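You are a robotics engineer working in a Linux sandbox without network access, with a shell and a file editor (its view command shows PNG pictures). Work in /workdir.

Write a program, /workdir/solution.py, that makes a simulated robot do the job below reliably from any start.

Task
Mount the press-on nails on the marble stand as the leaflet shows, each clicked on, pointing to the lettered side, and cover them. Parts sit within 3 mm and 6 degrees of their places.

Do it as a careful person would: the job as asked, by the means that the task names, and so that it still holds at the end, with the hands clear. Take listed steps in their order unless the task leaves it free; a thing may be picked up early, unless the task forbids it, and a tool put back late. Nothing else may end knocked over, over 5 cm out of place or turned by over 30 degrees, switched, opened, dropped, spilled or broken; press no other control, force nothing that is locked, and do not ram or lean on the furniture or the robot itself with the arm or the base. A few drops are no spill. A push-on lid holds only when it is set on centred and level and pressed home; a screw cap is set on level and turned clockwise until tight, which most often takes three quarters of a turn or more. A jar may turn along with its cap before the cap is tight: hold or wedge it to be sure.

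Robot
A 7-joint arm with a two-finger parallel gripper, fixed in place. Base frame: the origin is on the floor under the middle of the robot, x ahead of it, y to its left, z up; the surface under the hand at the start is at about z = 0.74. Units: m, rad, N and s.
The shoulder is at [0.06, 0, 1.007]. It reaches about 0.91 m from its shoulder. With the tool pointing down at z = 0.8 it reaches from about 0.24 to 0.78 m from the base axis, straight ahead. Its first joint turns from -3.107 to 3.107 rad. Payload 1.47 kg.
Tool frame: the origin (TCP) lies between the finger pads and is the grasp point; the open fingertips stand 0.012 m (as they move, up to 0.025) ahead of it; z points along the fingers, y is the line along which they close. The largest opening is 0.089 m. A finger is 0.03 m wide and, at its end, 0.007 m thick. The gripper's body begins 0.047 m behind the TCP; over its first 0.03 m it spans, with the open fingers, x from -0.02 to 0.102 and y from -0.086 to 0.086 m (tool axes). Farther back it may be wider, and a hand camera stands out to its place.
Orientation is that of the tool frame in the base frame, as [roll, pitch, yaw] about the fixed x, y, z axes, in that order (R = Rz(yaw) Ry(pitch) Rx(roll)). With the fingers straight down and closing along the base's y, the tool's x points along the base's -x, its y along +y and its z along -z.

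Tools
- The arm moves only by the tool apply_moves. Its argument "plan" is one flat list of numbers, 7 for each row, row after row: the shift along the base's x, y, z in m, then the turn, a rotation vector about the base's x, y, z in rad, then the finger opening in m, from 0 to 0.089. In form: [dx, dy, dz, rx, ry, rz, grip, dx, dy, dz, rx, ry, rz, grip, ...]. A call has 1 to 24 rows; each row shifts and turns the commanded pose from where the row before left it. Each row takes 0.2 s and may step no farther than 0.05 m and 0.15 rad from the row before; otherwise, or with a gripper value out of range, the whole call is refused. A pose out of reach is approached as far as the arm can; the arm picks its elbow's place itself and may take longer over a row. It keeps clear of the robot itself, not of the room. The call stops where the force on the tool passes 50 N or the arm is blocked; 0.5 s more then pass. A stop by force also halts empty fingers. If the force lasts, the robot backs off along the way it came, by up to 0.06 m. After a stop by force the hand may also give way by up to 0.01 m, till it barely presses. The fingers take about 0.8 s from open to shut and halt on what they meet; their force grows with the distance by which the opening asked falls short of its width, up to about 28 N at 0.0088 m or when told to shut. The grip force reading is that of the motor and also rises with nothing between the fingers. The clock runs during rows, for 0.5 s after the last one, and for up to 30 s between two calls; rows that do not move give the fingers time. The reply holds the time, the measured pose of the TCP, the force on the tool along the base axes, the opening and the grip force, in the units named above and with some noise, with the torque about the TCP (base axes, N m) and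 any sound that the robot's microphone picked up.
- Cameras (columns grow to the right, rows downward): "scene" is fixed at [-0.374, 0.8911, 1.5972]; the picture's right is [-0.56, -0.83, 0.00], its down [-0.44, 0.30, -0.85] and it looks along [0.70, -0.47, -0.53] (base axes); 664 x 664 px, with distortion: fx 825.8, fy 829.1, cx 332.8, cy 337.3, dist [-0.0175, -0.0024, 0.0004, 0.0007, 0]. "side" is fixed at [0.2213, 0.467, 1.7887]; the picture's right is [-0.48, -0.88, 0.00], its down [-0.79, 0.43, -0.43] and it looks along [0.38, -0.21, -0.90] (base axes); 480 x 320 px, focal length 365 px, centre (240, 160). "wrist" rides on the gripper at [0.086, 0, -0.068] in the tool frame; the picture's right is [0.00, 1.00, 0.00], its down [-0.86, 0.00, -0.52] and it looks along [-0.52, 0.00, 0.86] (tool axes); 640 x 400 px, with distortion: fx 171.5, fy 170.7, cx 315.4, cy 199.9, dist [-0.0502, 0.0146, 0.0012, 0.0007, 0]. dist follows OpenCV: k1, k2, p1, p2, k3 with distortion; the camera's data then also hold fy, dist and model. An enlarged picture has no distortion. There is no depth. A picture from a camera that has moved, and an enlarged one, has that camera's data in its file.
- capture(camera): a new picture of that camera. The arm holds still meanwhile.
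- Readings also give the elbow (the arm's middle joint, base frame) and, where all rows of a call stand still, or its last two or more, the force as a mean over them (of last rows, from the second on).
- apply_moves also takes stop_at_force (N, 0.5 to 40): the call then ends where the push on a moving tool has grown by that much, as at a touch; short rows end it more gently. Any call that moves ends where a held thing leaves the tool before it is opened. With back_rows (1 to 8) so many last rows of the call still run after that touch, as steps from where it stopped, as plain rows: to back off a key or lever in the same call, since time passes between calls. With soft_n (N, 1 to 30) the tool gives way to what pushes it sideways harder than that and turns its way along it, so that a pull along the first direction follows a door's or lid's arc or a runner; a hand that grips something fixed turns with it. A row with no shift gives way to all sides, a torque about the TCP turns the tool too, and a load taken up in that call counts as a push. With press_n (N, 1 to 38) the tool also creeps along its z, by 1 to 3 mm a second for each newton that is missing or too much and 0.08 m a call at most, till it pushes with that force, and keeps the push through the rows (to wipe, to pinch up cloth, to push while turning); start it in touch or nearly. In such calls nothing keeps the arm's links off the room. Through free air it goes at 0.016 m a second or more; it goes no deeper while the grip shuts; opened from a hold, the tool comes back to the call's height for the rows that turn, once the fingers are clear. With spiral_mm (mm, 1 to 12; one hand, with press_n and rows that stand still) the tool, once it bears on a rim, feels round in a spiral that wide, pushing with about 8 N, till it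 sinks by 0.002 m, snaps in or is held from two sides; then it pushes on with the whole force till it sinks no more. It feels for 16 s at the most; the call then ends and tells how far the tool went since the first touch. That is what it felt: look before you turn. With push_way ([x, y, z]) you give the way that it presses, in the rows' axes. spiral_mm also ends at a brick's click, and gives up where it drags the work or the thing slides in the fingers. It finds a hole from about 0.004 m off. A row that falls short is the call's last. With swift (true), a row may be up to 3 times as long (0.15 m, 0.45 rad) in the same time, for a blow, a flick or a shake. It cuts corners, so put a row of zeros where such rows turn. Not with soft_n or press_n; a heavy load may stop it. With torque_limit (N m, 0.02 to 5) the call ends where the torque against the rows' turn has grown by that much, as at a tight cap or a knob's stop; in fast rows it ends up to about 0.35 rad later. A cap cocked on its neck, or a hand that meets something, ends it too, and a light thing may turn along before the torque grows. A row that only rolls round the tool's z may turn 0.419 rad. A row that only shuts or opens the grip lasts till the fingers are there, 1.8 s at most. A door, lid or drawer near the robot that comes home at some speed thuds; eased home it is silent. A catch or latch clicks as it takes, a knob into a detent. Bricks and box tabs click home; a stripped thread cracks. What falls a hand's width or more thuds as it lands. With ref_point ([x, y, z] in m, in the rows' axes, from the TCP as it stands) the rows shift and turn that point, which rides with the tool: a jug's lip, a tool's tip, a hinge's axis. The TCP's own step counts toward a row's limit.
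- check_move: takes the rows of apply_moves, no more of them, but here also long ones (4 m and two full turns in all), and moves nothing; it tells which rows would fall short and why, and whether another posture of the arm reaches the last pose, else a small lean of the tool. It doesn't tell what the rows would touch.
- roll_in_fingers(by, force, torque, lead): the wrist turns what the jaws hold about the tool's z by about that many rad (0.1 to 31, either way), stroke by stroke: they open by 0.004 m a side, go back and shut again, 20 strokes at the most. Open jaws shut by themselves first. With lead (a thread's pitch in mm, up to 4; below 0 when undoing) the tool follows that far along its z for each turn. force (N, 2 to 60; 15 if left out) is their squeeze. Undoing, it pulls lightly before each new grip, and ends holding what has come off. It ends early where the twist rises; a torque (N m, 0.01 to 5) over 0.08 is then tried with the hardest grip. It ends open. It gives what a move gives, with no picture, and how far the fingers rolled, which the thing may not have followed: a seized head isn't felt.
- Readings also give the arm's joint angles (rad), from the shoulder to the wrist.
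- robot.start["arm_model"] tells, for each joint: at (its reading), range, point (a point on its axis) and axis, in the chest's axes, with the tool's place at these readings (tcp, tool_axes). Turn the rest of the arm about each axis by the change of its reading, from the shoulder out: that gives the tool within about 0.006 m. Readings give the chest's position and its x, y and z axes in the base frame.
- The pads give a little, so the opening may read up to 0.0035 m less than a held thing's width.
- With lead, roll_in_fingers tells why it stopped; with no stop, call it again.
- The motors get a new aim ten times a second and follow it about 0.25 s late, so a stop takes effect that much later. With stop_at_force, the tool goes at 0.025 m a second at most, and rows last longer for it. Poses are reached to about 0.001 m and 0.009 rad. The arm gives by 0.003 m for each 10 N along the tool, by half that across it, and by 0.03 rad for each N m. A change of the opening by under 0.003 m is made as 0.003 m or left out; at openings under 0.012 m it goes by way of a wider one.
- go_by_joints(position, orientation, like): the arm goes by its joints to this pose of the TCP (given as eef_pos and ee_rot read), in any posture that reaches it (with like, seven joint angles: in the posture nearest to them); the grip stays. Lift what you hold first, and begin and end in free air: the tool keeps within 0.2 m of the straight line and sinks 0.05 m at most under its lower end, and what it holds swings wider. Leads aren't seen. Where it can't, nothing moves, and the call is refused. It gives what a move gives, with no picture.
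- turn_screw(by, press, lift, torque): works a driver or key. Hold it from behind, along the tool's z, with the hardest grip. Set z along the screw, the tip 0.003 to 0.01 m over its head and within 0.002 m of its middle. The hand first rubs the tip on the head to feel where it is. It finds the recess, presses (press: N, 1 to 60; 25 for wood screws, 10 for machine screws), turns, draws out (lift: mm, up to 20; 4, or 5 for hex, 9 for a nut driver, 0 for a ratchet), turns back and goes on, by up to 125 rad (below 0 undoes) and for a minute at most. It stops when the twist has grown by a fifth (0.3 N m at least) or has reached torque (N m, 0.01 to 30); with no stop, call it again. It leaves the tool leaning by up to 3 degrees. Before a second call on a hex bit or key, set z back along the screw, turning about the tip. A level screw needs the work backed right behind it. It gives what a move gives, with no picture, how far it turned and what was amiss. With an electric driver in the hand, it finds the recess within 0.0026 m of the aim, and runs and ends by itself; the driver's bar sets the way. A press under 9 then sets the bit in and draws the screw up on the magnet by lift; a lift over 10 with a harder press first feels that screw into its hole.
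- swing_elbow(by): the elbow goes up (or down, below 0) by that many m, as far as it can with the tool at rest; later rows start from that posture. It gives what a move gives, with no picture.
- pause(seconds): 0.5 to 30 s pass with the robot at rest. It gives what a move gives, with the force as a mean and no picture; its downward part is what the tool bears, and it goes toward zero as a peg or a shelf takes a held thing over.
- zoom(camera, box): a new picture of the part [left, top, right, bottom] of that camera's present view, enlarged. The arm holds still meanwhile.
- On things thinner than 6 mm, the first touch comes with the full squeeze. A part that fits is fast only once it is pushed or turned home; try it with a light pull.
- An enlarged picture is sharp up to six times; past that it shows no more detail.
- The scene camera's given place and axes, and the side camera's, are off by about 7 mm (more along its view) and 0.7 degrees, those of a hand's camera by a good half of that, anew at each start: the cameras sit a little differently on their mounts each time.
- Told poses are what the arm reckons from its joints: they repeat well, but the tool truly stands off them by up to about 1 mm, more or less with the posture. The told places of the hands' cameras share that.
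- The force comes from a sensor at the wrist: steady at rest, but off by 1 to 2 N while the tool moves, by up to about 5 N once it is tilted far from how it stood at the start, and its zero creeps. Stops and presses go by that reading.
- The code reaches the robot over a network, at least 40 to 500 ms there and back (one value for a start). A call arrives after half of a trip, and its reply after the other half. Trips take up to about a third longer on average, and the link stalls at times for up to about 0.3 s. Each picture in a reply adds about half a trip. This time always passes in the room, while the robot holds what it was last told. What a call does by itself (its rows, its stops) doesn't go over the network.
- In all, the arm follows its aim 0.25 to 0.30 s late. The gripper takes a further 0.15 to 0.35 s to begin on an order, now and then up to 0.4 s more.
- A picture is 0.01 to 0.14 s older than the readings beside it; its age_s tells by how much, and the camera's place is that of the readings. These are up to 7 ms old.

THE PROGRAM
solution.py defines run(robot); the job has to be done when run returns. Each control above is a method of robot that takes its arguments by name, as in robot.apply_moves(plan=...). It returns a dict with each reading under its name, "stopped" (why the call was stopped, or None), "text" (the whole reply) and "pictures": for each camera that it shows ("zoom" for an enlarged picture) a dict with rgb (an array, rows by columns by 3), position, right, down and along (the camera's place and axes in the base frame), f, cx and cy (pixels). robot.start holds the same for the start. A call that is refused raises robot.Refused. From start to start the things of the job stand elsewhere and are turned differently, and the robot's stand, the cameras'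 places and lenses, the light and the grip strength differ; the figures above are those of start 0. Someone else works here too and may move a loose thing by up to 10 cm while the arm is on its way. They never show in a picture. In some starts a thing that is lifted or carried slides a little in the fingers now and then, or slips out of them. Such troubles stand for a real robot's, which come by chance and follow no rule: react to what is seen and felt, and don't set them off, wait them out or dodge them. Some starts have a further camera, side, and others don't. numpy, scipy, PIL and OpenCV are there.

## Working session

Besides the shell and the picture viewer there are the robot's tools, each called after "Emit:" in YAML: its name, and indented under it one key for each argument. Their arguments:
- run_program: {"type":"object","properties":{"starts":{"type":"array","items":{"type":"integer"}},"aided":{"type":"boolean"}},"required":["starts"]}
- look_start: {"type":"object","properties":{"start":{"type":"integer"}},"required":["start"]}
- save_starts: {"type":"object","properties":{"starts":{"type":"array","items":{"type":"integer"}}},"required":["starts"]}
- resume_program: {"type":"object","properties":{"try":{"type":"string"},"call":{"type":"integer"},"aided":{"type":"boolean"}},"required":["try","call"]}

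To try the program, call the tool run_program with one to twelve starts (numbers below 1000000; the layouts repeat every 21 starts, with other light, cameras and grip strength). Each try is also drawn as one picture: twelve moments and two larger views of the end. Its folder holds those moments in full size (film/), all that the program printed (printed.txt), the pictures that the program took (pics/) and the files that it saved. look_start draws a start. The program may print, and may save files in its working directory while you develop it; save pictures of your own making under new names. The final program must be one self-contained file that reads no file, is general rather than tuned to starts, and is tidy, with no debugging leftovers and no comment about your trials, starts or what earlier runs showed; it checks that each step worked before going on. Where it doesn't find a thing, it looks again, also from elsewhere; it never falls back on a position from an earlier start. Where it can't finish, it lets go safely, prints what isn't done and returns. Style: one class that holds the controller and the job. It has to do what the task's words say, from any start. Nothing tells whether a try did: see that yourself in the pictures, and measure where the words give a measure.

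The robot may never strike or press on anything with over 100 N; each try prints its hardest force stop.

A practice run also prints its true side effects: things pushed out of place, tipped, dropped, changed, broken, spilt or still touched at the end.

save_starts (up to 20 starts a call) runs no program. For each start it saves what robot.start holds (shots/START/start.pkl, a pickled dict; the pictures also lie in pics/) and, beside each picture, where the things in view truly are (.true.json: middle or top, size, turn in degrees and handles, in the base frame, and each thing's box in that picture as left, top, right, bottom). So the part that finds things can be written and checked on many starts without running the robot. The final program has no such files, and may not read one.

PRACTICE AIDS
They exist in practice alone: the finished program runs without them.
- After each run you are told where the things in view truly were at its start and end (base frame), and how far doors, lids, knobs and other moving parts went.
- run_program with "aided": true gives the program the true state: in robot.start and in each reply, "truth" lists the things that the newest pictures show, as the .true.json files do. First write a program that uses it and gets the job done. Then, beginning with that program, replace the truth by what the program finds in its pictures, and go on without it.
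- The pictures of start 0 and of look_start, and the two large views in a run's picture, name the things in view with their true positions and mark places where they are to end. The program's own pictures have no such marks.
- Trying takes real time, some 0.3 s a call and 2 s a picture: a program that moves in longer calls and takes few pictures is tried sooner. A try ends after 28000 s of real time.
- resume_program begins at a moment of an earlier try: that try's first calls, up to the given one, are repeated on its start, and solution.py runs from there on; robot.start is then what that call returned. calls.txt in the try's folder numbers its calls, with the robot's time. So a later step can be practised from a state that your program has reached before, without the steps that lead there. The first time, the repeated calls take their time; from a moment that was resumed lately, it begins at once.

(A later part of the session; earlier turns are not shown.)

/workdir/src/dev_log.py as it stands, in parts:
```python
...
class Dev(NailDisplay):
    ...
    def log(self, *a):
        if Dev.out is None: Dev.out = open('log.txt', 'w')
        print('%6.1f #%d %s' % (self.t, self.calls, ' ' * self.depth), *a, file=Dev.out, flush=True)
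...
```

Emit:
run_program:
  starts: [0,1,2,3]
  aided: true

```text
start 0: the program ran to its end; ended at 2632 s after 1900 calls; force stops 0; side effects: none; picture: runs/014_start0/film.png
truly, at the start (base frame, m): marble nail stand middle [0.512, 0.156, 0.753], turned -86.0 degrees; nail tip holder middle [0.464, 0.522, 0.749], turned 89.0 degrees; nail tip holder middle [0.477, 0.578, 0.763], turned 12.0 degrees; nail tip holder middle [0.54, 0.455, 0.771], turned -90.0 degrees; nail tip holder middle [0.596, 0.674, 0.763], turned -117.0 degrees; nail tip holder middle [0.471, 0.437, 0.749], turned -94.0 degrees; clear dust cover middle [0.628, 0.17, 0.782], turned -95.0 degrees; red press-on nail middle [0.583, -0.226, 0.756], turned -26.0 degrees; pink press-on nail middle [0.587, -0.152, 0.754], turned -87.0 degrees; white press-on nail middle [0.716, -0.173, 0.748], turned -109.0 degrees; purple press-on nail middle [0.538, -0.145, 0.756], turned -90.0 degrees; blue press-on nail middle [0.428, -0.076, 0.746], turned 125.0 degrees; nail tip board middle [0.55, -0.145, 0.747], turned -90.0 degrees
truly, at the end (base frame, m): marble nail stand middle [0.512, 0.156, 0.753], turned -85.0 degrees; nail tip holder middle [0.512, 0.156, 0.783], turned 68.0 degrees; nail tip holder middle [0.516, 0.113, 0.783], turned 10.0 degrees; nail tip holder middle [0.524, 0.069, 0.785], turned -53.0 degrees; nail tip holder middle [0.506, 0.244, 0.783], turned 156.0 degrees; nail tip holder middle [0.509, 0.2, 0.783], turned -31.0 degrees; clear dust cover middle [0.628, 0.17, 0.782], turned -95.0 degrees; red press-on nail middle [0.393, 0.342, 0.747], turned 113.0 degrees; pink press-on nail middle [0.506, 0.2, 0.807], turned -87.0 degrees;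 white press-on nail middle [0.359, 0.18, 0.748], turned -60.0 degrees; purple press-on nail middle [0.513, 0.112, 0.807], turned -85.0 degrees; blue press-on nail middle [0.39, 0.02, 0.748], turned -90.0 degrees; nail tip board middle [0.55, -0.145, 0.747], turned -90.0 degrees
Setback: the holder slipped out of the fingers.
Setback: the red nail does not go in.
Setback: the red nail slipped out of the fingers.
Setback: the white nail has turned in the fingers.
Setback: the white nail has turned in the fingers.
Setback: the white nail has turned in the fingers.
Setback: the white nail has turned in the fingers.
Setback: the white nail has turned in the fingers.
Setback: the blue nail does not sit at its place.
Setback: not found: blue.
Setback: not found: blue.
Setback: a holder has left its hole.
Setback: the arm was held up on its way.
Setback: not found: holder.
Setback: not found: holder.
Setback: the arm was held up on its way.
Setback: the arm was held up on its way.
Setback: the arm was held up on its way.
Setback: the arm was held up on its way.
Not done: 1 holders are not in their holes; the red nail is not mounted; the white nail is not mounted; the blue nail is not mounted; the cover is not on.
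t 2632 calls 1884 pics 242 cpu 99

start 1: the program ran to its end; ended at 1384 s after 1107 calls; force stops 0; side effects: none; picture: runs/014_start1/film.png
truly, at the start (base frame, m): marble nail stand middle [0.552, 0.1, 0.753], turned -89.0 degrees; nail tip holder middle [0.46, 0.28, 0.763], turned 23.0 degrees; nail tip holder middle [0.483, 0.502, 0.749], turned -91.0 degrees; nail tip holder middle [0.553, 0.385, 0.771], turned -94.0 degrees; nail tip holder middle [0.732, 0.351, 0.763], turned -154.0 degrees; nail tip holder middle [0.477, 0.375, 0.749], turned -83.0 degrees; clear dust cover middle [0.64, 0.105, 0.782], turned -90.0 degrees; red press-on nail middle [0.599, -0.331, 0.756], turned -73.0 degrees; pink press-on nail middle [0.441, 0.094, 0.748], turned 116.0 degrees; white press-on nail middle [0.608, -0.277, 0.756], turned 176.0 degrees; purple press-on nail middle [0.554, -0.215, 0.756], turned -91.0 degrees; blue press-on nail middle [0.585, -0.176, 0.754], turned 13.0 degrees; tip holder board middle [0.563, 0.384, 0.744], turned -94.0 degrees
truly, at the end (base frame, m): marble nail stand middle [0.552, 0.1, 0.753], turned -89.0 degrees; nail tip holder middle [0.553, 0.013, 0.783], turned 47.0 degrees; nail tip holder middle [0.459, -0.008, 0.75], turned -37.0 degrees; nail tip holder middle [0.553, 0.057, 0.783], turned -97.0 degrees; nail tip holder middle [0.39, 0.179, 0.763], turned 160.0 degrees; nail tip holder middle [0.36, -0.061, 0.763], turned 14.0 degrees; clear dust cover middle [0.64, 0.105, 0.782], turned -90.0 degrees; red press-on nail middle [0.599, -0.331, 0.756], turned -73.0 degrees; pink press-on nail middle [0.441, 0.094, 0.748], turned 116.0 degrees; white press-on nail middle [0.608, -0.277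, 0.756], turned 176.0 degrees; purple press-on nail middle [0.554, -0.215, 0.756], turned -91.0 degrees; blue press-on nail middle [0.585, -0.176, 0.754], turned 13.0 degrees; nail tip board middle [0.566, -0.215, 0.747], turned -91.0 degrees
truly, parts that move: noodle press thickness dial turns from 0 (shut) to 100 (open) degrees: 0 at the start, 0 to 0 on the way, 0 at the end
Setback: not found: holder, red, pink, white, purple, blue, cover.
Setback: the holder slipped out of the fingers.
Setback: the holder has turned in the fingers.
Setback: the holder has turned in the fingers.
Setback: the holder has turned in the fingers.
Setback: the holder has turned in the fingers.
Setback: the holder is no longer where it was.
Setback: the holder slipped out of the fingers.
Setback: the holder has turned in the fingers.
Setback: the holder has turned in the fingers.
Not done: 3 holders are not in their holes; the red nail is not mounted; the pink nail is not mounted; the white nail is not mounted; the purple nail is not mounted; the blue nail is not mounted; the cover is not on.
t 1384 calls 1102 pics 176 cpu 69

start 2: the program ran to its end; ended at 3461 s after 2241 calls; force stops 0; side effects: none; picture: runs/014_start2/film.png
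truly, at the start (base frame, m): marble nail stand middle [0.535, -0.011, 0.753], turned -86.0 degrees; nail tip holder middle [0.543, 0.24, 0.771], turned 101.0 degrees; nail tip holder middle [0.653, 0.208, 0.763], turned 3.0 degrees; nail tip holder middle [0.519, 0.283, 0.771], turned -90.0 degrees; nail tip holder middle [0.745, 0.258, 0.763], turned 96.0 degrees; nail tip holder middle [0.62, 0.435, 0.763], turned -67.0 degrees; clear dust cover middle [0.642, -0.001, 0.782], turned -92.0 degrees; red press-on nail middle [0.767, -0.256, 0.748], turned 135.0 degrees; pink press-on nail middle [0.454, -0.118, 0.748], turned -8.0 degrees; white press-on nail middle [0.576, -0.413, 0.756], turned -144.0 degrees; purple press-on nail middle [0.545, -0.295, 0.756], turned -92.0 degrees; blue press-on nail middle [0.533, -0.227, 0.754], turned -140.0 degrees; tip holder board middle [0.529, 0.283, 0.744], turned -90.0 degrees; nail display leaflet middle [0.813, 0.002, 0.873], turned -82.0 degrees
truly, at the end (base frame, m): marble nail stand middle [0.535, -0.011, 0.753], turned -86.0 degrees; nail tip holder middle [0.528, 0.077, 0.783], turned 154.0 degrees; nail tip holder middle [0.539, -0.056, 0.783], turned -27.0 degrees; nail tip holder middle [0.541, -0.099, 0.783], turned -103.0 degrees; nail tip holder middle [0.37, -0.021, 0.763], turned 1.0 degrees; nail tip holder middle [0.532, 0.032, 0.783], turned 154.0 degrees; clear dust cover middle [0.642, -0.001, 0.782], turned -92.0 degrees; red press-on nail middle [0.448, 0.129, 0.747], turned -27.0 degrees; pink press-on nail middle [0.53, 0.032, 0.807], turned -85.0 degrees; white press-on nail middle [0.39, -0.021, 0.75], turned -90.0 degrees; purple press-on nail middle [0.536, -0.056, 0.807], turned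 -86.0 degrees; blue press-on nail middle [0.421, -0.222, 0.746], turned -165.0 degrees; tip holder board middle [0.529, 0.283, 0.744], turned -90.0 degrees
truly, parts that move: noodle press thickness dial turns from 0 (shut) to 100 (open) degrees: 0 at the start, 0 to 0 on the way, 0 at the end
Setback: the holder slipped out of the fingers.
Setback: the holder has turned in the fingers.
Setback: the holder has turned in the fingers.
Setback: the holder has turned in the fingers.
Setback: the holder has turned in the fingers.
Setback: the holder has turned in the fingers.
Setback: the holder has turned in the fingers.
Setback: the holder has turned in the fingers.
Setback: the white nail has turned in the fingers.
Setback: the white nail has turned in the fingers.
Setback: the hand met something on its way.
Setback: the red nail does not sit at its place.
Setback: not found: red.
Setback: the red nail slipped out of the fingers.
Setback: a holder has left its hole.
Setback: the hand met something on its way.
Setback: not found: holder.
Setback: not found: holder.
Setback: not found: holder.
Setback: the arm was held up on its way.
Setback: the arm was held up on its way.
Setback: the arm was held up on its way.
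Setback: the arm was held up on its way.
Setback: the arm was held up on its way.
Not done: 1 holders are not in their holes; the red nail is not mounted; the white nail is not mounted; the blue nail is not mounted; the cover is not on.
t 3460 calls 2215 pics 306 cpu 127

start 3: the program ran to its end; ended at 2036 s after 1622 calls; force stops 0; side effects: none; picture: runs/014_start3/film.png
truly, at the start (base frame, m): marble nail stand middle [0.517, 0.16, 0.753], turned -100.0 degrees; nail tip holder middle [0.481, 0.571, 0.749], turned 86.0 degrees; nail tip holder middle [0.592, 0.589, 0.771], turned 154.0 degrees; nail tip holder middle [0.563, 0.484, 0.771], turned -84.0 degrees; nail tip holder middle [0.761, 0.409, 0.763], turned -118.0 degrees; nail tip holder middle [0.411, 0.475, 0.763], turned -38.0 degrees; clear dust cover middle [0.656, 0.149, 0.782], turned -104.0 degrees; red press-on nail middle [0.589, -0.226, 0.756], turned 17.0 degrees; pink press-on nail middle [0.61, -0.009, 0.746], turned 56.0 degrees; white press-on nail middle [0.65, -0.362, 0.748], turned 54.0 degrees; purple press-on nail middle [0.538, -0.145, 0.756], turned -90.0 degrees; blue press-on nail middle [0.416, 0.014, 0.746], turned 0.0 degrees; nail tip board middle [0.55, -0.145, 0.747], turned -90.0 degrees
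truly, at the end (base frame, m): marble nail stand middle [0.517, 0.16, 0.753], turned -100.0 degrees; nail tip holder middle [0.532, 0.247, 0.783], turned -177.0 degrees; nail tip holder middle [0.518, 0.161, 0.783], turned -97.0 degrees; nail tip holder middle [0.509, 0.118, 0.783], turned -88.0 degrees; nail tip holder middle [0.532, 0.216, 0.774], turned -23.0 degrees; nail tip holder middle [0.503, 0.074, 0.783], turned 3.0 degrees; clear dust cover middle [0.656, 0.149, 0.782], turned -104.0 degrees; red press-on nail middle [0.529, 0.247, 0.807], turned -101.0 degrees; pink press-on nail middle [0.543, 0.238, 0.78], turned -36.0 degrees; white press-on nail middle [0.515, 0.161, 0.807], turned -100.0 degrees; purple press-on nail middle [0.507, 0.118, 0.807], turned -99.0 degrees; blue press-on nail middle [0.501, 0.074, 0.807], turned -98.0 degrees; nail tip board middle [0.55, -0.145, 0.747], turned -90.0 degrees
truly, parts that move: noodle press thickness dial turns from 0 (shut) to 100 (open) degrees: 0 at the start, 0 to 0 on the way, 0 at the end
Setback: the pink nail does not sit at its place.
Setback: not found: pink.
Setback: not found: pink.
Setback: not found: pink.
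Setback: the stand was not found.
Setback: not found: pink.
Setback: not found: pink.
Setback: not found: pink.
Setback: the arm was held up on its way.
Setback: the arm was held up on its way.
Not done: the pink nail is not mounted; the cover is not on.
t 2036 calls 1611 pics 229 cpu 108
```

```bash
cd /workdir; head -150 runs/014_start3/log.txt | cut -c1-190
```

```text
   0.0 #0  search
   0.0 #0   survey
  34.7 #32    fit board [v1 v2 v3 ..] s0.61 d [1.01 4.65 0.  ] [ 0.    0.   -0.37]
  34.7 #32    fit board [v1 v2 v3 ..] s0.59 d [1.58 1.52 0.  ] [0.   0.   1.95]
  34.7 #32    fit leaflet [v1 v2 v3 ..] s0.63 d [1.07 0.18 0.  ] [0.   0.   0.66]
  34.7 #32    fit marble [v1 v2 v3 ..] s0.37 d [ 2.09 -0.69  0.  ] [0.  0.  0.1]
  34.7 #32    fit stand [v1 v2 v3 ..] s0.94 d [3.14 1.44 0.  ] [0.   0.   0.33] mount [-0.71  1.51 -2.17 -0.41  0.24  0.14]
  34.7 #32    calibrate
  53.0 #43     reach [511.7 139.3 805.1] err [-0.4  0.5 -0.2] 
  57.0 #44     ! None stopped in row 17: the force on the tool changed by as much as was asked; the commanded pose now lies on the row's line, as far along as the tool got [511.5 139.9 791.4
  59.2 #46     ! None stopped in row 3: the force on the tool changed by as much as was asked; the commanded pose now lies on the row's line, as far along as the tool got [511.5 139.7 791.4]
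  60.3 #47     feel_down 26.0 True [  0.1   0.  -13.5] [-0.1  0.  -0.1]
 101.4 #79     fit stand [v8 v9 v10 ..] s0.98 d [1.1  0.78 0.  ] [0.   0.   0.15] mount [-0.41  6.02 -1.75  0.15  0.28  0.08]
 101.4 #79    fit board [v1 v2 v3 ..] s0.69 d [1.52 1.45 0.  ] [0.   0.   0.15]
 101.4 #79    fit board [v1 v2 v3 ..] s0.70 d [ 1.37 -0.84  0.  ] [0.   0.   2.09]
 101.4 #79    fit leaflet [v1 v2 v3 ..] s0.78 d [-0.8  -0.67  0.  ] [0.   0.   0.96]
 101.4 #79   inspect [cover] [654.4 150.1 815. ]
 111.4 #86    recognise [v16 v17] <cover [658.1 151.6 739.5] rpy[  2.   -1.6 -12.7] s0.86> d [ 0.03  0.05 -0.58] 
 111.4 #86    note <cover [658.1 151.6 739.5] rpy[  2.   -1.6 -12.7] s0.86> [v16 v17]
 111.4 #87     fit case [v18] s0.69 d [0.23 0.05 0.  ] [ 0.    0.   -0.03]
 111.4 #87     -> True cpu 0.2
 111.4 #87   inspect [holder] [481.2 562.  762. ]
 127.2 #97    recognise [v19 v20] <holder [502.7 574.7 750.5] rpy[ 91.3   9.1 -82.8] s0.87> d [-2.92 -3.01 -5.46] 
 127.2 #97    note <holder [502.7 574.7 750.5] rpy[ 91.3   9.1 -82.8] s0.87> [v19 v20]
 127.2 #97     fit holder [v19 v20] s0.79 d [ 0.06 -0.09  0.  ] [-0.   -0.    0.11]
 127.2 #97     -> True cpu 0.0
 127.2 #97   inspect [holder] [407.7 471.5 762. ]
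 134.4 #104    recognise [v21 v22] <holder [410.3 475.5 740.7] rpy[ 0.6 -0.2 -6. ] s0.80> d [0.08 0.78 3.61] 
 134.4 #104    note <holder [410.3 475.5 740.7] rpy[ 0.6 -0.2 -6. ] s0.80> [v21 v22]
 134.4 #104     fit holder [v21 v22] s0.76 d [-0.18 -0.28  0.  ] [ 0.    0.   -0.21]
 134.4 #104     -> True cpu 0.0
 134.4 #104   inspect [holder] [590.2 590.1 762. ]
 142.8 #111    recognise [v23 v24] <holder [590.7 590.2 749.1] rpy[-0.1 -0.3  2.3] s0.88> d [-0.07  0.12  3.21] 
 142.8 #111    note <holder [590.7 590.2 749.1] rpy[-0.1 -0.3  2.3] s0.88> [v23 v24]
 142.8 #111     fit holder [v23 v24] s0.57 d [1.22 0.09 0.  ] [0.   0.   1.22]
 142.8 #111     -> True cpu 0.0
 142.8 #111   inspect [holder] [563.2 485.5 762. ]
 149.9 #118    recognise [v25 v26] <holder [561.9 485.5 749.5] rpy[-0.1 -0.4 -4.6] s0.83> d [-1.23 -0.05  4.44] 
 149.9 #118    note <holder [561.9 485.5 749.5] rpy[-0.1 -0.4 -4.6] s0.83> [v25 v26]
 149.9 #118     fit holder [v25 v26] s0.50 d [ 1.17 -0.48  0.  ] [0.   0.   0.03]
 149.9 #118     -> True cpu 0.0
 149.9 #118   inspect [holder] [754.5 408.4 762. ]
 158.5 #125    recognise [v27 v28] <holder [760.7 410.6 741. ] rpy[ 0.  -0.1 -7. ] s0.92> d [0.92 0.07 2.04] 
 158.5 #125    note <holder [760.7 410.6 741. ] rpy[ 0.  -0.1 -7. ] s0.92> [v27 v28]
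 158.5 #125     fit holder [v27 v28] s0.56 d [1.15 0.39 0.  ] [ 0.    0.   -1.19]
 158.5 #125     -> True cpu 0.0
 158.5 #125   inspect [red pink white ..] [ 589.1 -225.5  752. ]
 171.3 #135    recognise [v29 v30] <red [ 588.5 -222.5  748.8] rpy[ -0.7   0.8 -73.4] s0.89> d [-0.34  1.58 -0.91] 
 171.3 #135    note <red [ 588.5 -222.5  748.8] rpy[ -0.7   0.8 -73.4] s0.89> [v29 v30]
 171.3 #135     fit red [v29 v30] s0.79 d [ 0.02 -0.53  0.  ] [0.   0.   0.32]
 171.3 #135     -> True cpu 0.0
 171.3 #135   inspect [pink white purple ..] [ 545.7 -141.5  752. ]
 179.8 #142    recognise [v31 v32] <purple [ 540.4 -144.6  748.3] rpy[   0.6    0.2 -179.2] s0.86> d [ 1.02 -0.11 -2.74] 
 179.8 #142    note <purple [ 540.4 -144.6  748.3] rpy[   0.6    0.2 -179.2] s0.86> [v31 v32]
 179.8 #142     fit purple [v31 v32] s0.86 d [ 0.01 -0.19  0.  ] [ 0.    0.   -0.31]
 179.8 #142     -> True cpu 0.0
 179.8 #142   inspect [pink white blue] [407.5  18.2 752. ]
 188.8 #149    recognise [v33 v34] <blue [423.6  10.  747.1] rpy[-93.2   3.8  73.9] s0.83> d [ 4.28 -2.84 -2.77] 
 188.8 #149    note <blue [423.6  10.  747.1] rpy[-93.2   3.8  73.9] s0.83> [v33 v34]
 188.8 #149     fit blue [v33 v34] s0.79 d [ 0.04 -0.08  0.  ] [-0.   -0.   -0.03]
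 188.8 #149     -> True cpu 0.0
 188.8 #149   inspect [pink white] [604.7 -16.2 752. ]
 197.5 #156    recognise [v35 v36] <pink [602.7  -3.9 746.5] rpy[88.2 10.5 43.6] s0.86> d [-3.79  1.54 -0.58] 
 197.5 #156    note <pink [602.7  -3.9 746.5] rpy[88.2 10.5 43.6] s0.86> [v35 v36]
 197.5 #156     fit pink [v35 v36] s0.86 d [0. 0. 0.] [ 0.    0.   -0.01]
 197.5 #156     -> True cpu 0.0
 197.5 #156   inspect [white] [ 650.5 -359.7  750. ]
 209.7 #164    recognise [v37 v38] <white [ 648.7 -359.8  741.1] rpy[  1.    0.3 -35.8] s0.85> d [-1.47  0.27 -1.88] 
 209.7 #164    note <white [ 648.7 -359.8  741.1] rpy[  1.    0.3 -35.8] s0.85> [v37 v38]
 209.7 #164     fit white [v37 v38] s0.81 d [-0.01 -0.63  0.  ] [ 0.    0.   -0.32]
 209.7 #164     -> True cpu 0.0
 209.7 #164  mount <holder [410. 475. 740.] rpy[ 0.   0.  -6.2] s0.80>
 209.7 #164   plan <holder [410. 475. 740.] rpy[ 0.   0.  -6.2] s0.80>
 209.7 #164    -> grasp(w19.7 o31.7 tcp[410.  475.  774.5] lean-0 putNone c0.0) cpu 0.1
 209.7 #164   pick <holder [410. 475. 740.] rpy[ 0.   0.  -6.2] s0.80> grasp(w19.7 o31.7 tcp[410.  475.  774.5] lean-0 putNone c0.0)
 223.6 #174    recognise [v39] <holder [411.1 475.6 740. ] rpy[ 0.   0.  -5.7] s0.65> d [1.08 0.67 0.  ] dyaw 0.5
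 230.6 #180    reach [411.1 475.6 827.5] err [-0.4  -0.72  0.4 ] [-0.17 -0.23  0.3 ]
 238.1 #186    reach [411.1 475.6 779.5] err [-0.6   0.48 -0.84] [-0.22 -0.34  0.3 ]
 240.9 #188    feel_down 4.2 False [ 0.3 -0.2 -3.2] [-0.5 -0.5 -0.1]
 242.3 #189    hold [-0.15  0.01 35.44] w19.6 <holder [411.1 475.7 740. ] rpy[   0.4   -0.  -119.2] s0.80>
 243.6 #190   insert 2
 250.9 #195    line_up 2
 250.9 #196     fit stand [v40] s0.96 d [0.21 0.2  0.  ] [ 0.  0. -0.]
 250.9 #197     recognise [v41] <holder [502.9  75.  835. ] rpy[   0.    0. -103.] s0.69> d [0.81 0.3  0.  ] dyaw -3.6
 250.9 #197     fit holder [v41] s0.58 d [-0.23  0.02 -0.  ] [0.29 1.74 0.  ]
 250.9 #197     hold [-0.67  0.42 35.44] w19.6 <holder [502.6  75.  835. ] rpy[  -1.8   -0.1 -103. ] s0.80>
 250.9 #197     -> <holder [502.1  74.9 760. ] rpy[  0.    0.  -99.4] s0.00> cpu 0.1
 259.4 #203    reach [500.3  74.7 808.4] err [ 0.25 -0.58 -0.06] [ 0.22  0.14 -0.38]
 259.4 #203    line_up 2
 259.4 #204     fit stand [v42] s0.96 d [-0.18 -0.2   0.  ] [0.   0.   0.02]
 259.4 #205     recognise [v43] <holder [501.5  74.5 772.9] rpy[  -0.2    0.2 -108.6] s0.72> d [-0.87  0.01  0.  ] dyaw -8.8
 259.4 #205     fit holder [v43] s0.66 d [ 0.09 -0.02  0.  ] [-0.05 -0.5  -0.  ]
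 259.4 #205     hold [ 0.09  0.34 35.42] w19.6 <holder [501.5  74.5 772.9] rpy[   0.3    0.3 -108.6] s0.80>
 259.4 #205     -> <holder [502.   74.7 760. ] rpy[  0.    0.  -99.4] s0.00> cpu 0.2
 262.0 #207    reach [501.3  74.3 804.9] err [-0.15  0.25  0.03] [-0.06 -0.21  0.06]
 265.9 #208    ! None stopped in row 15: the force on the tool changed by as much as was asked; the commanded pose now lies on the row's line, as far along as the tool got [501.5  75.  794.9
 268.9 #210    ! None stopped in row 5: the force on the tool changed by as much as was asked; the commanded pose now lies on the row's line, as far along as the tool got [501.6  74.9 794.9]
 270.0 #211    feel_down 14.0 True [  0.5   0.3 -10. ] [-0.5 -0.3 -0.4]
 270.0 #211   release 0.004
 274.0 #214   confirm <holder [502.5  75.2 759.5] rpy[  0.2  -0.  -99.3] s0.80 seat2>
 274.0 #215    recognise [v44] <holder [502.1  75.2 760. ] rpy[   0.2   -0.  -100.2] s0.64> d [0.14 0.5  0.  ] dyaw -0.9
 274.0 #215  mount <holder [562.9 485.1 748. ] rpy[ 0.   0.  -4.6] s0.83>
 274.0 #215   plan <holder [562.9 485.1 748. ] rpy[ 0.   0.  -4.6] s0.83>
 274.0 #215    -> grasp(w19.7 o31.7 tcp[562.9 485.1 782.5] lean-0 putNone c0.0) cpu 0.1
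 274.0 #215   pick <holder [562.9 485.1 748. ] rpy[ 0.   0.  -4.6] s0.83> grasp(w19.7 o31.7 tcp[562.9 485.1 782.5] lean-0 putNone c0.0)
 285.9 #223    recognise [v45] <holder [562.6 485.4 748. ] rpy[ 0.   0.  -2.8] s0.73> d [-0.3   0.33  0.  ] dyaw 1.7
 293.0 #229    reach [562.6 485.4 836.5] err [-0.2  -0.32  0.  ] [-0.09  0.11 -0.05]
 300.5 #235    reach [562.6 485.4 787.5] err [-0.5   0.48 -0.14] [-0.09  0.11 -0.05]
 303.3 #237    feel_down 4.9 False [-0.1  0.  -5. ] [-0.3 -0.4 -0.4]
 304.5 #238    hold [-0.65  0.06 34.54] w20.0 <holder [562.6 486.  748. ] rpy[ -0.1  -0.1 -88.3] s0.83>
 305.8 #239   insert 1
 311.6 #243    line_up 1
 311.6 #244     fit stand [v46] s0.96 d [ 0.69 -0.3   0.  ] [ 0.  0. -0.]
 311.6 #245     recognise [v47] <holder [509.9 118.2 835.2] rpy[  -0.2    0.2 -101. ] s0.61> d [0.53 0.04 0.  ] dyaw -1.6
 311.6 #245     fit holder [v47] s0.60 d [-0.18  0.06  0.  ] [0.26 1.6  0.01]
 311.6 #245     hold [-0.98  0.21 34.54] w19.6 <holder [509.7 118.3 835.2] rpy[  -1.9    0.2 -101. ] s0.83>
 311.6 #245     -> <holder [509.9 117.8 760. ] rpy[  0.    0.  -99.4] s0.00> cpu 0.1
 320.1 #251    reach [507.9 117.9 807.5] err [ 0.18 -0.08  0.44] [0.34 0.08 0.19]
 320.1 #251    line_up 1
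 320.1 #252     fit stand [v48] s0.93 d [ 0.18 -0.4   0.  ] [0.   0.   0.01]
 320.1 #253     recognise [v49] <holder [510.  117.8 773.4] rpy[  -0.1    0.3 -100.5] s0.63> d [-0.   -0.16  0.  ] dyaw -1.3
 320.1 #253     fit holder [v49] s0.63 d [ 0.05 -0.02  0.  ] [-0.03 -0.21 -0.  ]
 320.1 #253     hold [-1.05  0.04 34.54] w19.6 <holder [510.1 117.8 773.4] rpy[   0.1    0.3 -100.5] s0.83>
 320.1 #253     -> <holder [510.1 117.4 760. ] rpy[  0.    0.  -99.4] s0.00> cpu 0.1
 326.4 #259    reach [508.2 117.6 804. ] err [0.22 0.5  0.44] [-0.17  0.22 -0.11]
 331.2 #261    feel_down 14.0 False [  0.5   0.1 -10.7] [-1.8  0.2  5.8]
 331.2 #261   release 0.004
 335.6 #264   confirm <holder [510.7 118.  759.2] rpy[ -0.1  -0.1 -99.4] s0.83 seat1>
 335.6 #265    recognise [v50] <holder [510.1 118.  760. ] rpy[ -0.1  -0.1 -94.2] s0.62> d [0.06 0.55 0.  ] dyaw 5.1
 335.6 #265  mount <holder [591.8 590.3 748. ] rpy[0.  0.  3.5] s0.88>
 335.6 #265   plan <holder [591.8 590.3 748. ] rpy[0.  0.  3.5] s0.88>
 335.6 #265    -> grasp(w17.7 o29.7 tcp[588.7 586.1 800.2] lean-18 put-18 c0.9) cpu 3.2
 335.6 #265   pick <holder [591.8 590.3 748. ] rpy[0.  0.  3.5] s0.88> grasp(w17.7 o29.7 tcp[588.7 586.1 800.2] lean-18 put-18 c0.9)
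 349.0 #273    recognise [v51] <holder [590.1 589.1 748. ] rpy[0.  0.  3.6] s0.55> d [-1.67 -1.24  0.  ] dyaw 0.1
 355.2 #279    reach [587.  584.8 853.4] err [-0.7   0.16 -0.2 ] [-0.03 -0.02 -0.22]
 363.0 #285    reach [587.  584.8 805.2] err [ 0.3  -0.34 -0.42] [ 0.26 -0.3  -0.24]
 365.7 #287    feel_down 4.6 False [ 0.  -0.3 -4. ] [-0.2 -0.1 -0.4]
 366.9 #288    hold [-11.31  -0.1   51.82] w17.6 <holder [590.6 588.7 748. ] rpy[0.  0.  3.6] s0.88>
 368.4 #289   set_aside -0.3142
 378.6 #297    reach [424.8 457.3 802.8] err [ 0.15  0.49 -0.1 ] [ 0.01  0.18 -0.09]
 382.0 #298    ! None stopped in row 14: the force on the tool changed by as much as was asked; the commanded pose now lies on the row's line, as far along as the tool got [425.1 457.9 792.8
 384.5 #300    ! None stopped in row 4: the force on the tool changed by as much as was asked; the commanded pose now lies on the row's line, as far along as the tool got [425.2 458.  792.8]
 385.6 #301    feel_down 25.0 True [ 0.2  0.2 -9.9] [-0.7  0.4 -0.6]
 385.6 #301    release 0.01
 391.9 #306   inspect [holder] [420.3 460.7 762. ]
 397.3 #312    recognise [v52 v53] <holder [419.  461.2 740.9] rpy[0.4 0.3 3.2] s0.84> d [ 0.87 -0.58  0.89] 
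 397.3 #312    note <holder [419.  461.2 740.9] rpy[0.4 0.3 3.2] s0.84> [v52 v53]
 397.3 #312     fit holder [v52 v53] s0.66 d [ 0.3  -0.25  0.  ] [ 0.    0.   -0.22]
 397.3 #312     -> True cpu 0.0
 397.3 #312  mount <holder [419.4 460.8 740. ] rpy[0.  0.  2.9] s0.84>
```

```bash
cd /workdir; sed -i 's/reply.get(.stopped.), (np/(reply.get("stopped") or "")[:38], (np/' src/dev_log.py
cat > lg.sh <<'EOF'
#!/bin/sh
# lg.sh dir pattern before after [nth]
f=runs/$1/log.txt; n=$(grep -n "$2" $f | sed -n "${5:-1}p" | cut -d: -f1); a=$((n-$3)); [ $a -lt 1 ] && a=1
sed -n "${a},$((n+$4))p" $f | sed -E 's/: the force on the tool changed[^[]*/ /; s/: the force on the tool ch/ /; s/  +/ /g; s/\[ /[/g' | cut -c1-170
EOF
chmod +x lg.sh; ./lg.sh 014_start3 "SETBACK" 62 14
```

```text
1291.6 #1039 reach [353.7 114.1 776.2] err [-0.22 -0.21 -0.13] [0.25 -0.19 0.03]
1294.8 #1040 ! None stopped in row 13 [353.9 114.5 765.5] [-0.2 -0.6 1.1] w30.0
1297.1 #1042 ! None stopped in row 3 [353.9 114.2 765.5] [-0.3 -0.9 0.7] w30.0
1298.2 #1043 feel_down 25.0 True [0.3 0.3 -10.6] [-0.3 -0.8 0.9]
1298.2 #1043 release 0.01
1304.5 #1048 inspect [pink] [359.8 99.3 750.6]
1314.2 #1058 recognise [v124 v125] <pink [357.5 106.8 740.3] rpy[0.5 -0.2 31.1] s0.86> d [-0.88 0.24 -3.59] 
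1314.2 #1058 note <pink [357.5 106.8 740.3] rpy[0.5 -0.2 31.1] s0.86> [v124 v125]
1314.2 #1058 fit pink [v124 v125] s0.88 d [0.06 0.22 0. ] [0. 0. -0.2]
1314.2 #1058 -> True cpu 0.0
1314.2 #1058 mount <pink [357.6 106.9 740. ] rpy[0. 0. 30.9] s0.86>
1314.2 #1058 plan <pink [357.6 106.9 740. ] rpy[0. 0. 30.9] s0.86>
1314.2 #1058 -> grasp(w13.0 o25.0 tcp[357.6 106.9 768. ] lean-0 putNone c0.3) cpu 0.0
1314.2 #1058 pick <pink [357.6 106.9 740. ] rpy[0. 0. 30.9] s0.86> grasp(w13.0 o25.0 tcp[357.6 106.9 768. ] lean-0 putNone c0.3)
1324.0 #1064 recognise [v126] <pink [357.3 105.9 740. ] rpy[0. 0. 30.8] s0.83> d [-0.31 -1.07 0. ] dyaw -0.1
1330.2 #1070 reach [357.3 105.9 791.4] err [0.35 -0.27 0.2 ] [0.03 0.02 -0.2 ]
1332.7 #1072 reach [357.3 105.9 773. ] err [0.15 0.13 -0.12] [0.03 0.02 -0.2 ]
1335.5 #1074 feel_down 4.9 False [0.2 0. -5.6] [-1.1 -0.5 0.1]
1341.3 #1080 reach [357.3 105.9 768. ] err [-0.55 -0.67 0.48] [0.02 0.01 0.32]
1342.7 #1081 hold [0.9 0.02 28.54] w12.8 <pink [357.4 105.7 740. ] rpy[0. 0. 30.8] s0.86>
1344.0 #1082 insert -1
1350.5 #1086 line_up -1
1350.5 #1087 fit stand [v127] s0.81 d [-0.06 -0.37 0. ] [0. 0. -0.01]
1350.5 #1088 recognise [v128] <pink [522.4 205.8 835. ] rpy[0. -0.2 170.2] s0.50> d [-0.81 0.36 0. ] dyaw -0.3
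1350.5 #1088 fit pink [v128] s0.47 d [0.11 0.01 -0. ] [-0.1 -0.64 -0.37]
1350.5 #1088 hold [1.65 0.27 28.54] w12.8 <pink [522.5 205.8 835. ] rpy[-0. 0.5 169.8] s0.86>
1350.5 #1088 fit holder [v128] s0.83 d [0.24 0.22 0. ] [0. 0. 0.]
1350.5 #1088 -> <pink [523.7 205.1 798. ] rpy[0. 0. 170.6] s0.00> cpu 0.1
1357.6 #1094 reach [525.6 204.6 840.5] err [-0.45 -0.09 -0.08] [0.36 0.1 0.22]
1357.6 #1094 line_up -1
1357.6 #1095 fit stand [v129] s0.80 d [0.27 -0.15 0. ] [0. 0. 0.01]
1357.6 #1096 recognise [v130] <pink [524.8 204.8 811.9] rpy[-0.3 -0.2 169.5] s0.44> d [1.58 -0.43 0. ] dyaw -1.3
1357.6 #1096 fit pink [v130] s0.48 d [0.27 -0.08 -0. ] [-0.23 -1.74 1.12]
1357.6 #1096 hold [-0.26 0.02 28.52] w12.8 <pink [525.1 204.7 811.9] rpy[-0.4 1.6 170.7] s0.86>
1357.6 #1096 fit holder [v130] s0.50 d [0.01 0.28 0. ] [0. 0. 0.]
1357.6 #1096 -> <pink [523.8 205. 798. ] rpy[0. 0. 170.6] s0.00> cpu 0.1
1359.9 #1098 reach [524.7 204.9 837. ] err [-0.09 -0.02 -0.06] [-0.27 -0.07 0.02]
1364.9 #1100 feel_down 15.0 False [0.9 0.5 -11.4] [-0.4 -1.2 5.6]
1364.9 #1100 press
1369.7 #1102 ! None stopped in row 16 [527. 206.1 825.6] [-2.1 -1.4 2.7] w12.8
1376.2 #1105 ! None stopped in row 18 [530.1 208.8 826.3] [-2.2 -1.5 4.2] w12.8
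1383.1 #1108 ! None stopped in row 20 [534.9 211. 825.6] [-2.6 -1.8 4.9] w12.8
1389.7 #1111 ! None stopped in row 19 [538.2 212.1 825.4] [-4.2 -3.4 6.8] w12.8
1390.8 #1112 -> False cpu 0.0
1390.8 #1112 release 0.004
1395.3 #1115 confirm <pink [538.1 211.5 796.9] rpy[1.1 1.5 170.7] s0.86 seat-1>
1395.3 #1116 recognise [v131] <pink [524.3 204. 798. ] rpy[1.1 1.5 177.6] s0.76> d [0.49 -0.83 0. ] dyaw 6.8
1395.3 #1116 push_home <pink [524.3 204. 798. ] rpy[1.1 1.5 177.6] s0.86 seat-1>
1400.5 #1122 fit stand [v132] s0.81 d [-0.17 0.25 0. ] [0. 0. -0.05]
1400.5 #1122 confirm <pink [524.1 204.2 798. ] rpy[1.1 1.5 177.5] s0.86 seat-1>
1400.5 #1123 recognise [v133] <pink [524.2 204.4 798. ] rpy[1.1 1.5 178.3] s0.80> d [0.6 -0.61 0. ] dyaw 0.8
1407.2 #1129 reach [524.2 204.4 843.4] err [0.38 0.29 -0.1 ] 
1409.2 #1130 ! None stopped in row 7 [524.6 204.9 840.1] [-1.2 -0.8 0.6] w0.0
1411.6 #1132 ! None stopped in row 4 [524.1 204.4 840.1] [-1.3 -0.4 0.6] w0.0
1412.7 #1133 feel_down 10.0 True [-0.5 -0.3 -3.2] [-1.3 -0.6 0.6]
1412.7 #1133 press
1417.8 #1135 ! None stopped in row 17 [526.5 207. 840.2] [-1.6 -0.6 2.5] w0.0
1424.7 #1138 ! None stopped in row 20 [528.9 211.1 840.5] [-2. -0.7 3.8] w0.0
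1432.3 #1141 ! None stopped in row 24 [534. 221.9 840. ] [-1.6 0.4 4.7] w0.0
1441.1 #1145 -> False cpu 0.0
1443.4 #1147 confirm <pink [524.2 204.4 798. ] rpy[1.1 1.5 178.3] s0.86 seat-1>
1443.4 #1148 recognise [v134] <pink [512. 193. 798.] rpy[1.1 1.5 179.9] s0.05> d [-11.63 -12. 0. ] dyaw 1.6
1443.4 #1148 SETBACK the pink nail does not sit at its place
1443.4 #1148 SETBACK the pink nail does not sit at its place
1443.4 #1148 let_go
1443.4 #1148 search
1449.1 #1153 inspect [pink] [551.7 235.6 750. ]
1458.2 #1160 recognise [v136 v137] <pink [580.8 252.7 767. ] rpy[7.3 -77. -16.3] s0.14> d [20.86 13.14 -0.86] 
1466.1 #1166 recognise [v138 v139] <pink [539.6 226.9 768.5] rpy[75.2 -20.1 176.9] s0.31> d [-3.86 -3. 0.41] 
1476.3 #1173 recognise [v140 v141] <pink [567.7 237.9 763.6] rpy[88.9 -14. -134.9] s0.15> d [11.92 2.11 -5.42] 
1476.3 #1173 search
1476.3 #1173 survey
1518.2 #1207 fit board [v142 v143 v144 ..] s0.82 d [0.93 1.7 0. ] [0. 0. 0.63]
1518.2 #1207 fit board [v142 v143 v144 ..] s0.70 d [1.51 -0.89 0. ] [0. 0. -2.02]
1518.2 #1207 fit leaflet [v142 v143 v144 ..] s0.83 d [-0.77 -0.76 0. ] [0. 0. 0.96]
1518.2 #1207 fit marble [v142 v143 v144 ..] s0.66 d [2.24 -1.77 0. ] [0. 0. 0.94]
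1518.2 #1207 fit stand [v142 v143 v144 ..] s0.80 d [0. 0.56 0. ] [0. 0. -0.28]
```

```bash
cd /workdir; for d in 014_start3 014_start0 014_start2; do echo $d; grep -n -E -B4 -A7 "#[0-9]+ +press" runs/$d/log.txt | grep -E "feel_down|press|!|->|reach" | grep -v "<" | sed -E 's/: the force on the tool changed[^[]*/ /; s/  +/ /g; s/\[ /[/g' | cut -c1-150; done
```

```text
014_start3
364- 824.5 #673 reach [510.4 117.9 835.7] err [-0.32 0.15 0.19] [0.16 -0.07 -0.02]
365- 828.3 #674 ! None stopped in row 16 [511.3 118. 825.7] [-1.4 -0.1 0.8] w12.8
366- 831.2 #676 ! None stopped in row 6 [511.3 117.8 826. ] [-1.2 -0.2 0.4] w12.8
367- 832.3 #677 feel_down 15.0 True [1.2 -0.1 -9.9] [-1.2 -0.3 -0.1]
368: 832.3 #677 press
369- 836.9 #679 ! None stopped in row 14 [512. 118.2 825.8] [-1. -0.3 1.3] w12.8
370- 843.2 #682 ! snap stopped in row 17 [511.7 118.5 824.7] [-1.1 -0.4 3.3] w12.8
371- 844.3 #683 -> True cpu 0.0
400- 899.5 #732 reach [532.7 248.3 836.4] err [-0.07 0.07 0.1 ] [0.42 0.03 0.09]
401- 903.5 #733 ! None stopped in row 16 [533.5 248.7 827.2] [-1.3 -0.3 0.7] w15.6
402- 906.5 #735 ! None stopped in row 6 [533.6 248.6 827.1] [-1.3 -0.3 1.1] w15.6
403- 907.6 #736 feel_down 15.0 True [-0.3 -0.1 -9.2] [-0.8 -0.2 0.4]
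404: 907.6 #736 press
405- 912.5 #738 ! None stopped in row 16 [533.8 248.7 827.1] [-1.1 -0.6 1.4] w15.6
406- 919.7 #741 ! snap stopped in row 22 [535.5 251.2 825.4] [-2.1 -1.1 2.5] w15.6
407- 920.8 #742 -> True cpu 0.0
448- 989.2 #804 reach [519.2 160.7 834.9] err [-0.07 -0.54 0.37] [-0.09 -0.15 -0.08]
449- 993.0 #805 ! None stopped in row 16 [519.3 161.3 826. ] [-1. -0.5 0.9] w13.6
450- 996.1 #807 ! None stopped in row 6 [519.7 161. 825.9] [-1.1 -0.4 0.5] w13.6
451- 997.2 #808 feel_down 15.0 True [0.6 0.8 -9.4] [-1.3 -0.3 0.3]
452: 997.2 #808 press
453-1002.4 #810 ! snap stopped in row 18 [520.9 161.3 824.7] [-2.4 -1. 0. ] w13.6
454-1003.5 #811 -> True cpu 0.0
506-1117.9 #909 reach [501. 75.1 836.8] err [0.92 0.29 0.69] [-0.12 0.33 -0.17]
507-1121.9 #910 ! None stopped in row 16 [502.1 75.7 827.8] [-1.4 -0.5 1.6] w12.4
508-1124.8 #912 ! None stopped in row 6 [502.2 75.5 827.7] [-1.4 -0.7 2.1] w12.4
509-1125.9 #913 feel_down 15.0 True [0.3 0.1 -9.8] [-1.4 -0.6 1.7]
510:1125.9 #913 press
511-1130.3 #915 ! None stopped in row 13 [502.2 75.4 827.7] [-1.5 -0.6 2.5] w12.4
512-1137.2 #918 ! None stopped in row 21 [505.7 75.3 824.3] [-2.3 -0.6 3.4] w12.4
513-1143.1 #921 ! None stopped in row 15 [508.6 76.7 825.3] [-1.9 -1.2 3.3] w12.4
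514-1149.1 #924 ! None stopped in row 16 [512.8 77.8 826. ] [-3.3 -0.7 6.6] w12.4
515-1152.3 #927 -> False cpu 0.0
523-1165.1 #941 reach [502.9 75.2 843.4] err [-0.09 -0. 0.1 ] 
524-1166.8 #942 ! None stopped in row 6 [503. 75.3 840.2] [-1.4 -0.6 0.6] w0.0
525-1169.4 #944 ! None stopped in row 3 [503.4 75.4 840.2] [-1.3 -0.5 1. ] w0.0
526-1170.5 #945 feel_down 10.0 True [0.6 0.2 -3.3] [-1.3 -0.3 0.8]
527:1170.5 #945 press
528-1175.4 #947 ! None stopped in row 16 [506. 76.2 840.4] [-1.4 -0.5 3.1] w0.0
529-1181.7 #950 ! snap stopped in row 18 [508.4 79.1 839.7] [-1.2 -0.6 1.9] w0.0
530-1182.8 #951 -> True cpu 0.0
605-1359.9 #1098 reach [524.7 204.9 837. ] err [-0.09 -0.02 -0.06] [-0.27 -0.07 0.02]
606-1364.9 #1100 feel_down 15.0 False [0.9 0.5 -11.4] [-0.4 -1.2 5.6]
607:1364.9 #1100 press
608-1369.7 #1102 ! None stopped in row 16 [527. 206.1 825.6] [-2.1 -1.4 2.7] w12.8
609-1376.2 #1105 ! None stopped in row 18 [530.1 208.8 826.3] [-2.2 -1.5 4.2] w12.8
610-1383.1 #1108 ! None stopped in row 20 [534.9 211. 825.6] [-2.6 -1.8 4.9] w12.8
611-1389.7 #1111 ! None stopped in row 19 [538.2 212.1 825.4] [-4.2 -3.4 6.8] w12.8
612-1390.8 #1112 -> False cpu 0.0
620-1407.2 #1129 reach [524.2 204.4 843.4] err [0.38 0.29 -0.1 ] 
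621-1409.2 #1130 ! None stopped in row 7 [524.6 204.9 840.1] [-1.2 -0.8 0.6] w0.0
622-1411.6 #1132 ! None stopped in row 4 [524.1 204.4 840.1] [-1.3 -0.4 0.6] w0.0
623-1412.7 #1133 feel_down 10.0 True [-0.5 -0.3 -3.2] [-1.3 -0.6 0.6]
624:1412.7 #1133 press
625-1417.8 #1135 ! None stopped in row 17 [526.5 207. 840.2] [-1.6 -0.6 2.5] w0.0
626-1424.7 #1138 ! None stopped in row 20 [528.9 211.1 840.5] [-2. -0.7 3.8] w0.0
627-1432.3 #1141 ! None stopped in row 24 [534. 221.9 840. ] [-1.6 0.4 4.7] w0.0
628-1441.1 #1145 -> False cpu 0.0
014_start0
361-1015.5 #711 reach [515.2 112.6 837.3] err [0.22 0.99 0.6 ] [-0.01 0.12 0.24]
362-1019.5 #712 ! None stopped in row 16 [516.4 113.4 828.5] [-0.4 -0.3 1.5] w12.8
363-1022.7 #714 ! None stopped in row 6 [516.2 113.2 828.4] [-0.1 -0.4 1.5] w12.8
364-1023.9 #715 feel_down 15.0 True [0.8 -0.4 -9.5] [-0.3 -0.3 1.2]
365:1023.9 #715 press
366-1029.2 #717 ! snap stopped in row 16 [516.3 112.9 827.3] [-1.2 -0.5 1.9] w12.8
367-1030.4 #718 -> True cpu 0.0
697-1708.9 #1236 ! None stopped in row 8 [518.3 69.3 834.6] [0.4 -0.1 0.5] w12.4
698-1713.2 #1238 ! None stopped in row 12 [518. 69.4 828.4] [-0.2 -0.5 0.8] w12.4
699-1716.4 #1240 ! None stopped in row 6 [518.1 69.2 828.4] [0. -0.1 1.4] w12.4
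700-1717.7 #1241 feel_down 15.0 True [0.8 -0.1 -9. ] [0. 0.1 1.2]
701:1717.7 #1241 press
702-1722.7 #1243 ! None stopped in row 15 [518.4 69.4 828.3] [-0.4 -0.8 2.7] w12.4
703-1730.4 #1246 ! None stopped in row 22 [521.2 69.9 824.6] [-0.7 -0.6 2.9] w12.4
704-1737.2 #1249 ! None stopped in row 18 [525.8 72.4 825.3] [-1.4 -0.8 4. ] w12.4
705-1744.3 #1252 ! None stopped in row 19 [533.3 72. 825. ] [-1.1 -0.9 5.2] w12.4
706-1745.5 #1253 -> False cpu 0.0
802-2097.1 #1506 reach [507.7 199.9 836.6] err [0.45 0.48 -0. ] [-0.13 0.15 -0.44]
803-2101.2 #1507 ! None stopped in row 16 [508.8 200.6 826.8] [-0.2 -0.6 0.9] w12.8
804-2104.4 #1509 ! None stopped in row 6 [508.4 200.5 826.9] [0.5 -0.2 0.9] w12.8
805-2105.7 #1510 feel_down 15.0 True [0.3 0.3 -9.6] [0.5 -0.2 0.4]
806:2105.7 #1510 press
807-2110.6 #1512 ! None stopped in row 15 [508.6 200.5 826.9] [0.1 0. 1.1] w12.8
808-2117.4 #1515 ! snap stopped in row 18 [509.9 200.7 825.6] [-0.6 -0.6 3.6] w12.8
809-2118.7 #1516 -> True cpu 0.0
014_start2
564-1807.1 #1167 reach [538. -55.5 836.7] err [-0.44 0.12 -0.3 ] [-0.13 0.12 -0.19]
565-1811.2 #1168 ! None stopped in row 16 [538.1 -55.6 827.4] [-0.1 -0.2 -0.1] w12.8
566-1814.7 #1170 ! None stopped in row 6 [538.3 -55.8 827.5] [0. -0.4 -0.4] w12.8
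567-1816.1 #1171 feel_down 15.0 True [-0.2 0.1 -8.7] [0.4 -0.3 -0.9]
568:1816.1 #1171 press
569-1821.3 #1173 ! None stopped in row 15 [538.2 -55.9 827.5] [0.1 -0.3 0.7] w12.8
570-1829.1 #1176 ! snap stopped in row 21 [540.5 -56.3 825.6] [-0.8 0.1 1.9] w12.8
571-1830.5 #1177 -> True cpu 0.0
663-2112.4 #1364 reach [535.1 -10.9 836.3] err [0.79 -0.47 0.5 ] [-0.36 0.12 -0.17]
664-2116.5 #1365 ! None stopped in row 16 [536. -11.6 827.3] [-0.2 -0.6 -0.6] w13.6
665-2120.0 #1367 ! None stopped in row 6 [536. -11.6 827.2] [-0.3 -0.9 -0.2] w13.6
666-2121.4 #1368 feel_down 15.0 True [-0.8 0.4 -9.6] [0. -0.8 -1.4]
667:2121.4 #1368 press
668-2126.7 #1370 ! None stopped in row 15 [536. -11.9 827. ] [0. -0.8 -0.1] w13.6
669-2133.8 #1373 ! None stopped in row 17 [537.9 -12.4 827. ] [-0.7 -0.5 1.8] w13.6
670-2141.8 #1376 ! snap stopped in row 21 [543.7 -12.2 824.6] [-0.1 0.4 1.2] w13.6
671-2143.2 #1377 -> True cpu 0.0
724-2286.5 #1476 reach [527.2 76.2 836.4] err [-0. -0.29 0.11] [0.45 0.09 0.32]
725-2290.7 #1477 ! None stopped in row 16 [527.8 76.2 827.1] [-0.1 -1.3 -0.9] w15.6
726-2294.1 #1479 ! None stopped in row 6 [527.6 75.6 827.3] [-0.2 -1.2 -0.4] w15.6
727-2295.5 #1480 feel_down 15.0 True [0.5 -0.2 -9.2] [-0.2 -1.1 -0.7]
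728:2295.5 #1480 press
729-2300.8 #1482 ! None stopped in row 15 [528. 76.5 827.2] [0. -1.3 0. ] w15.6
730-2308.1 #1485 ! None stopped in row 18 [530.7 77.6 826.2] [-0.3 -1.4 1.7] w15.6
731-2316.2 #1488 ! None stopped in row 22 [536.8 81. 824.9] [-0.5 -1.7 1.7] w15.6
732-2323.8 #1491 ! None stopped in row 20 [543.7 81.5 825. ] [-1.5 -2.3 4.7] w15.6
733-2325.2 #1492 -> False cpu 0.0
843-2750.6 #1760 reach [530.9 33. 836.4] err [0.46 -0.04 -0.89] [-0.23 -0.2 -0.2 ]
844-2754.7 #1761 ! None stopped in row 16 [531.5 32.7 827.2] [-0.6 -0.5 0.2] w12.8
845-2758.1 #1763 ! None stopped in row 5 [531.2 32.8 827.2] [-0.1 -0.5 0. ] w12.8
846-2759.5 #1764 feel_down 15.0 True [-0.1 -0.3 -8.2] [0. -0.6 -0.4]
847:2759.5 #1764 press
848-2765.1 #1766 ! snap stopped in row 16 [531.4 32.1 826. ] [-1.3 -0.3 0.3] w12.8
849-2766.4 #1767 -> True cpu 0.0
```

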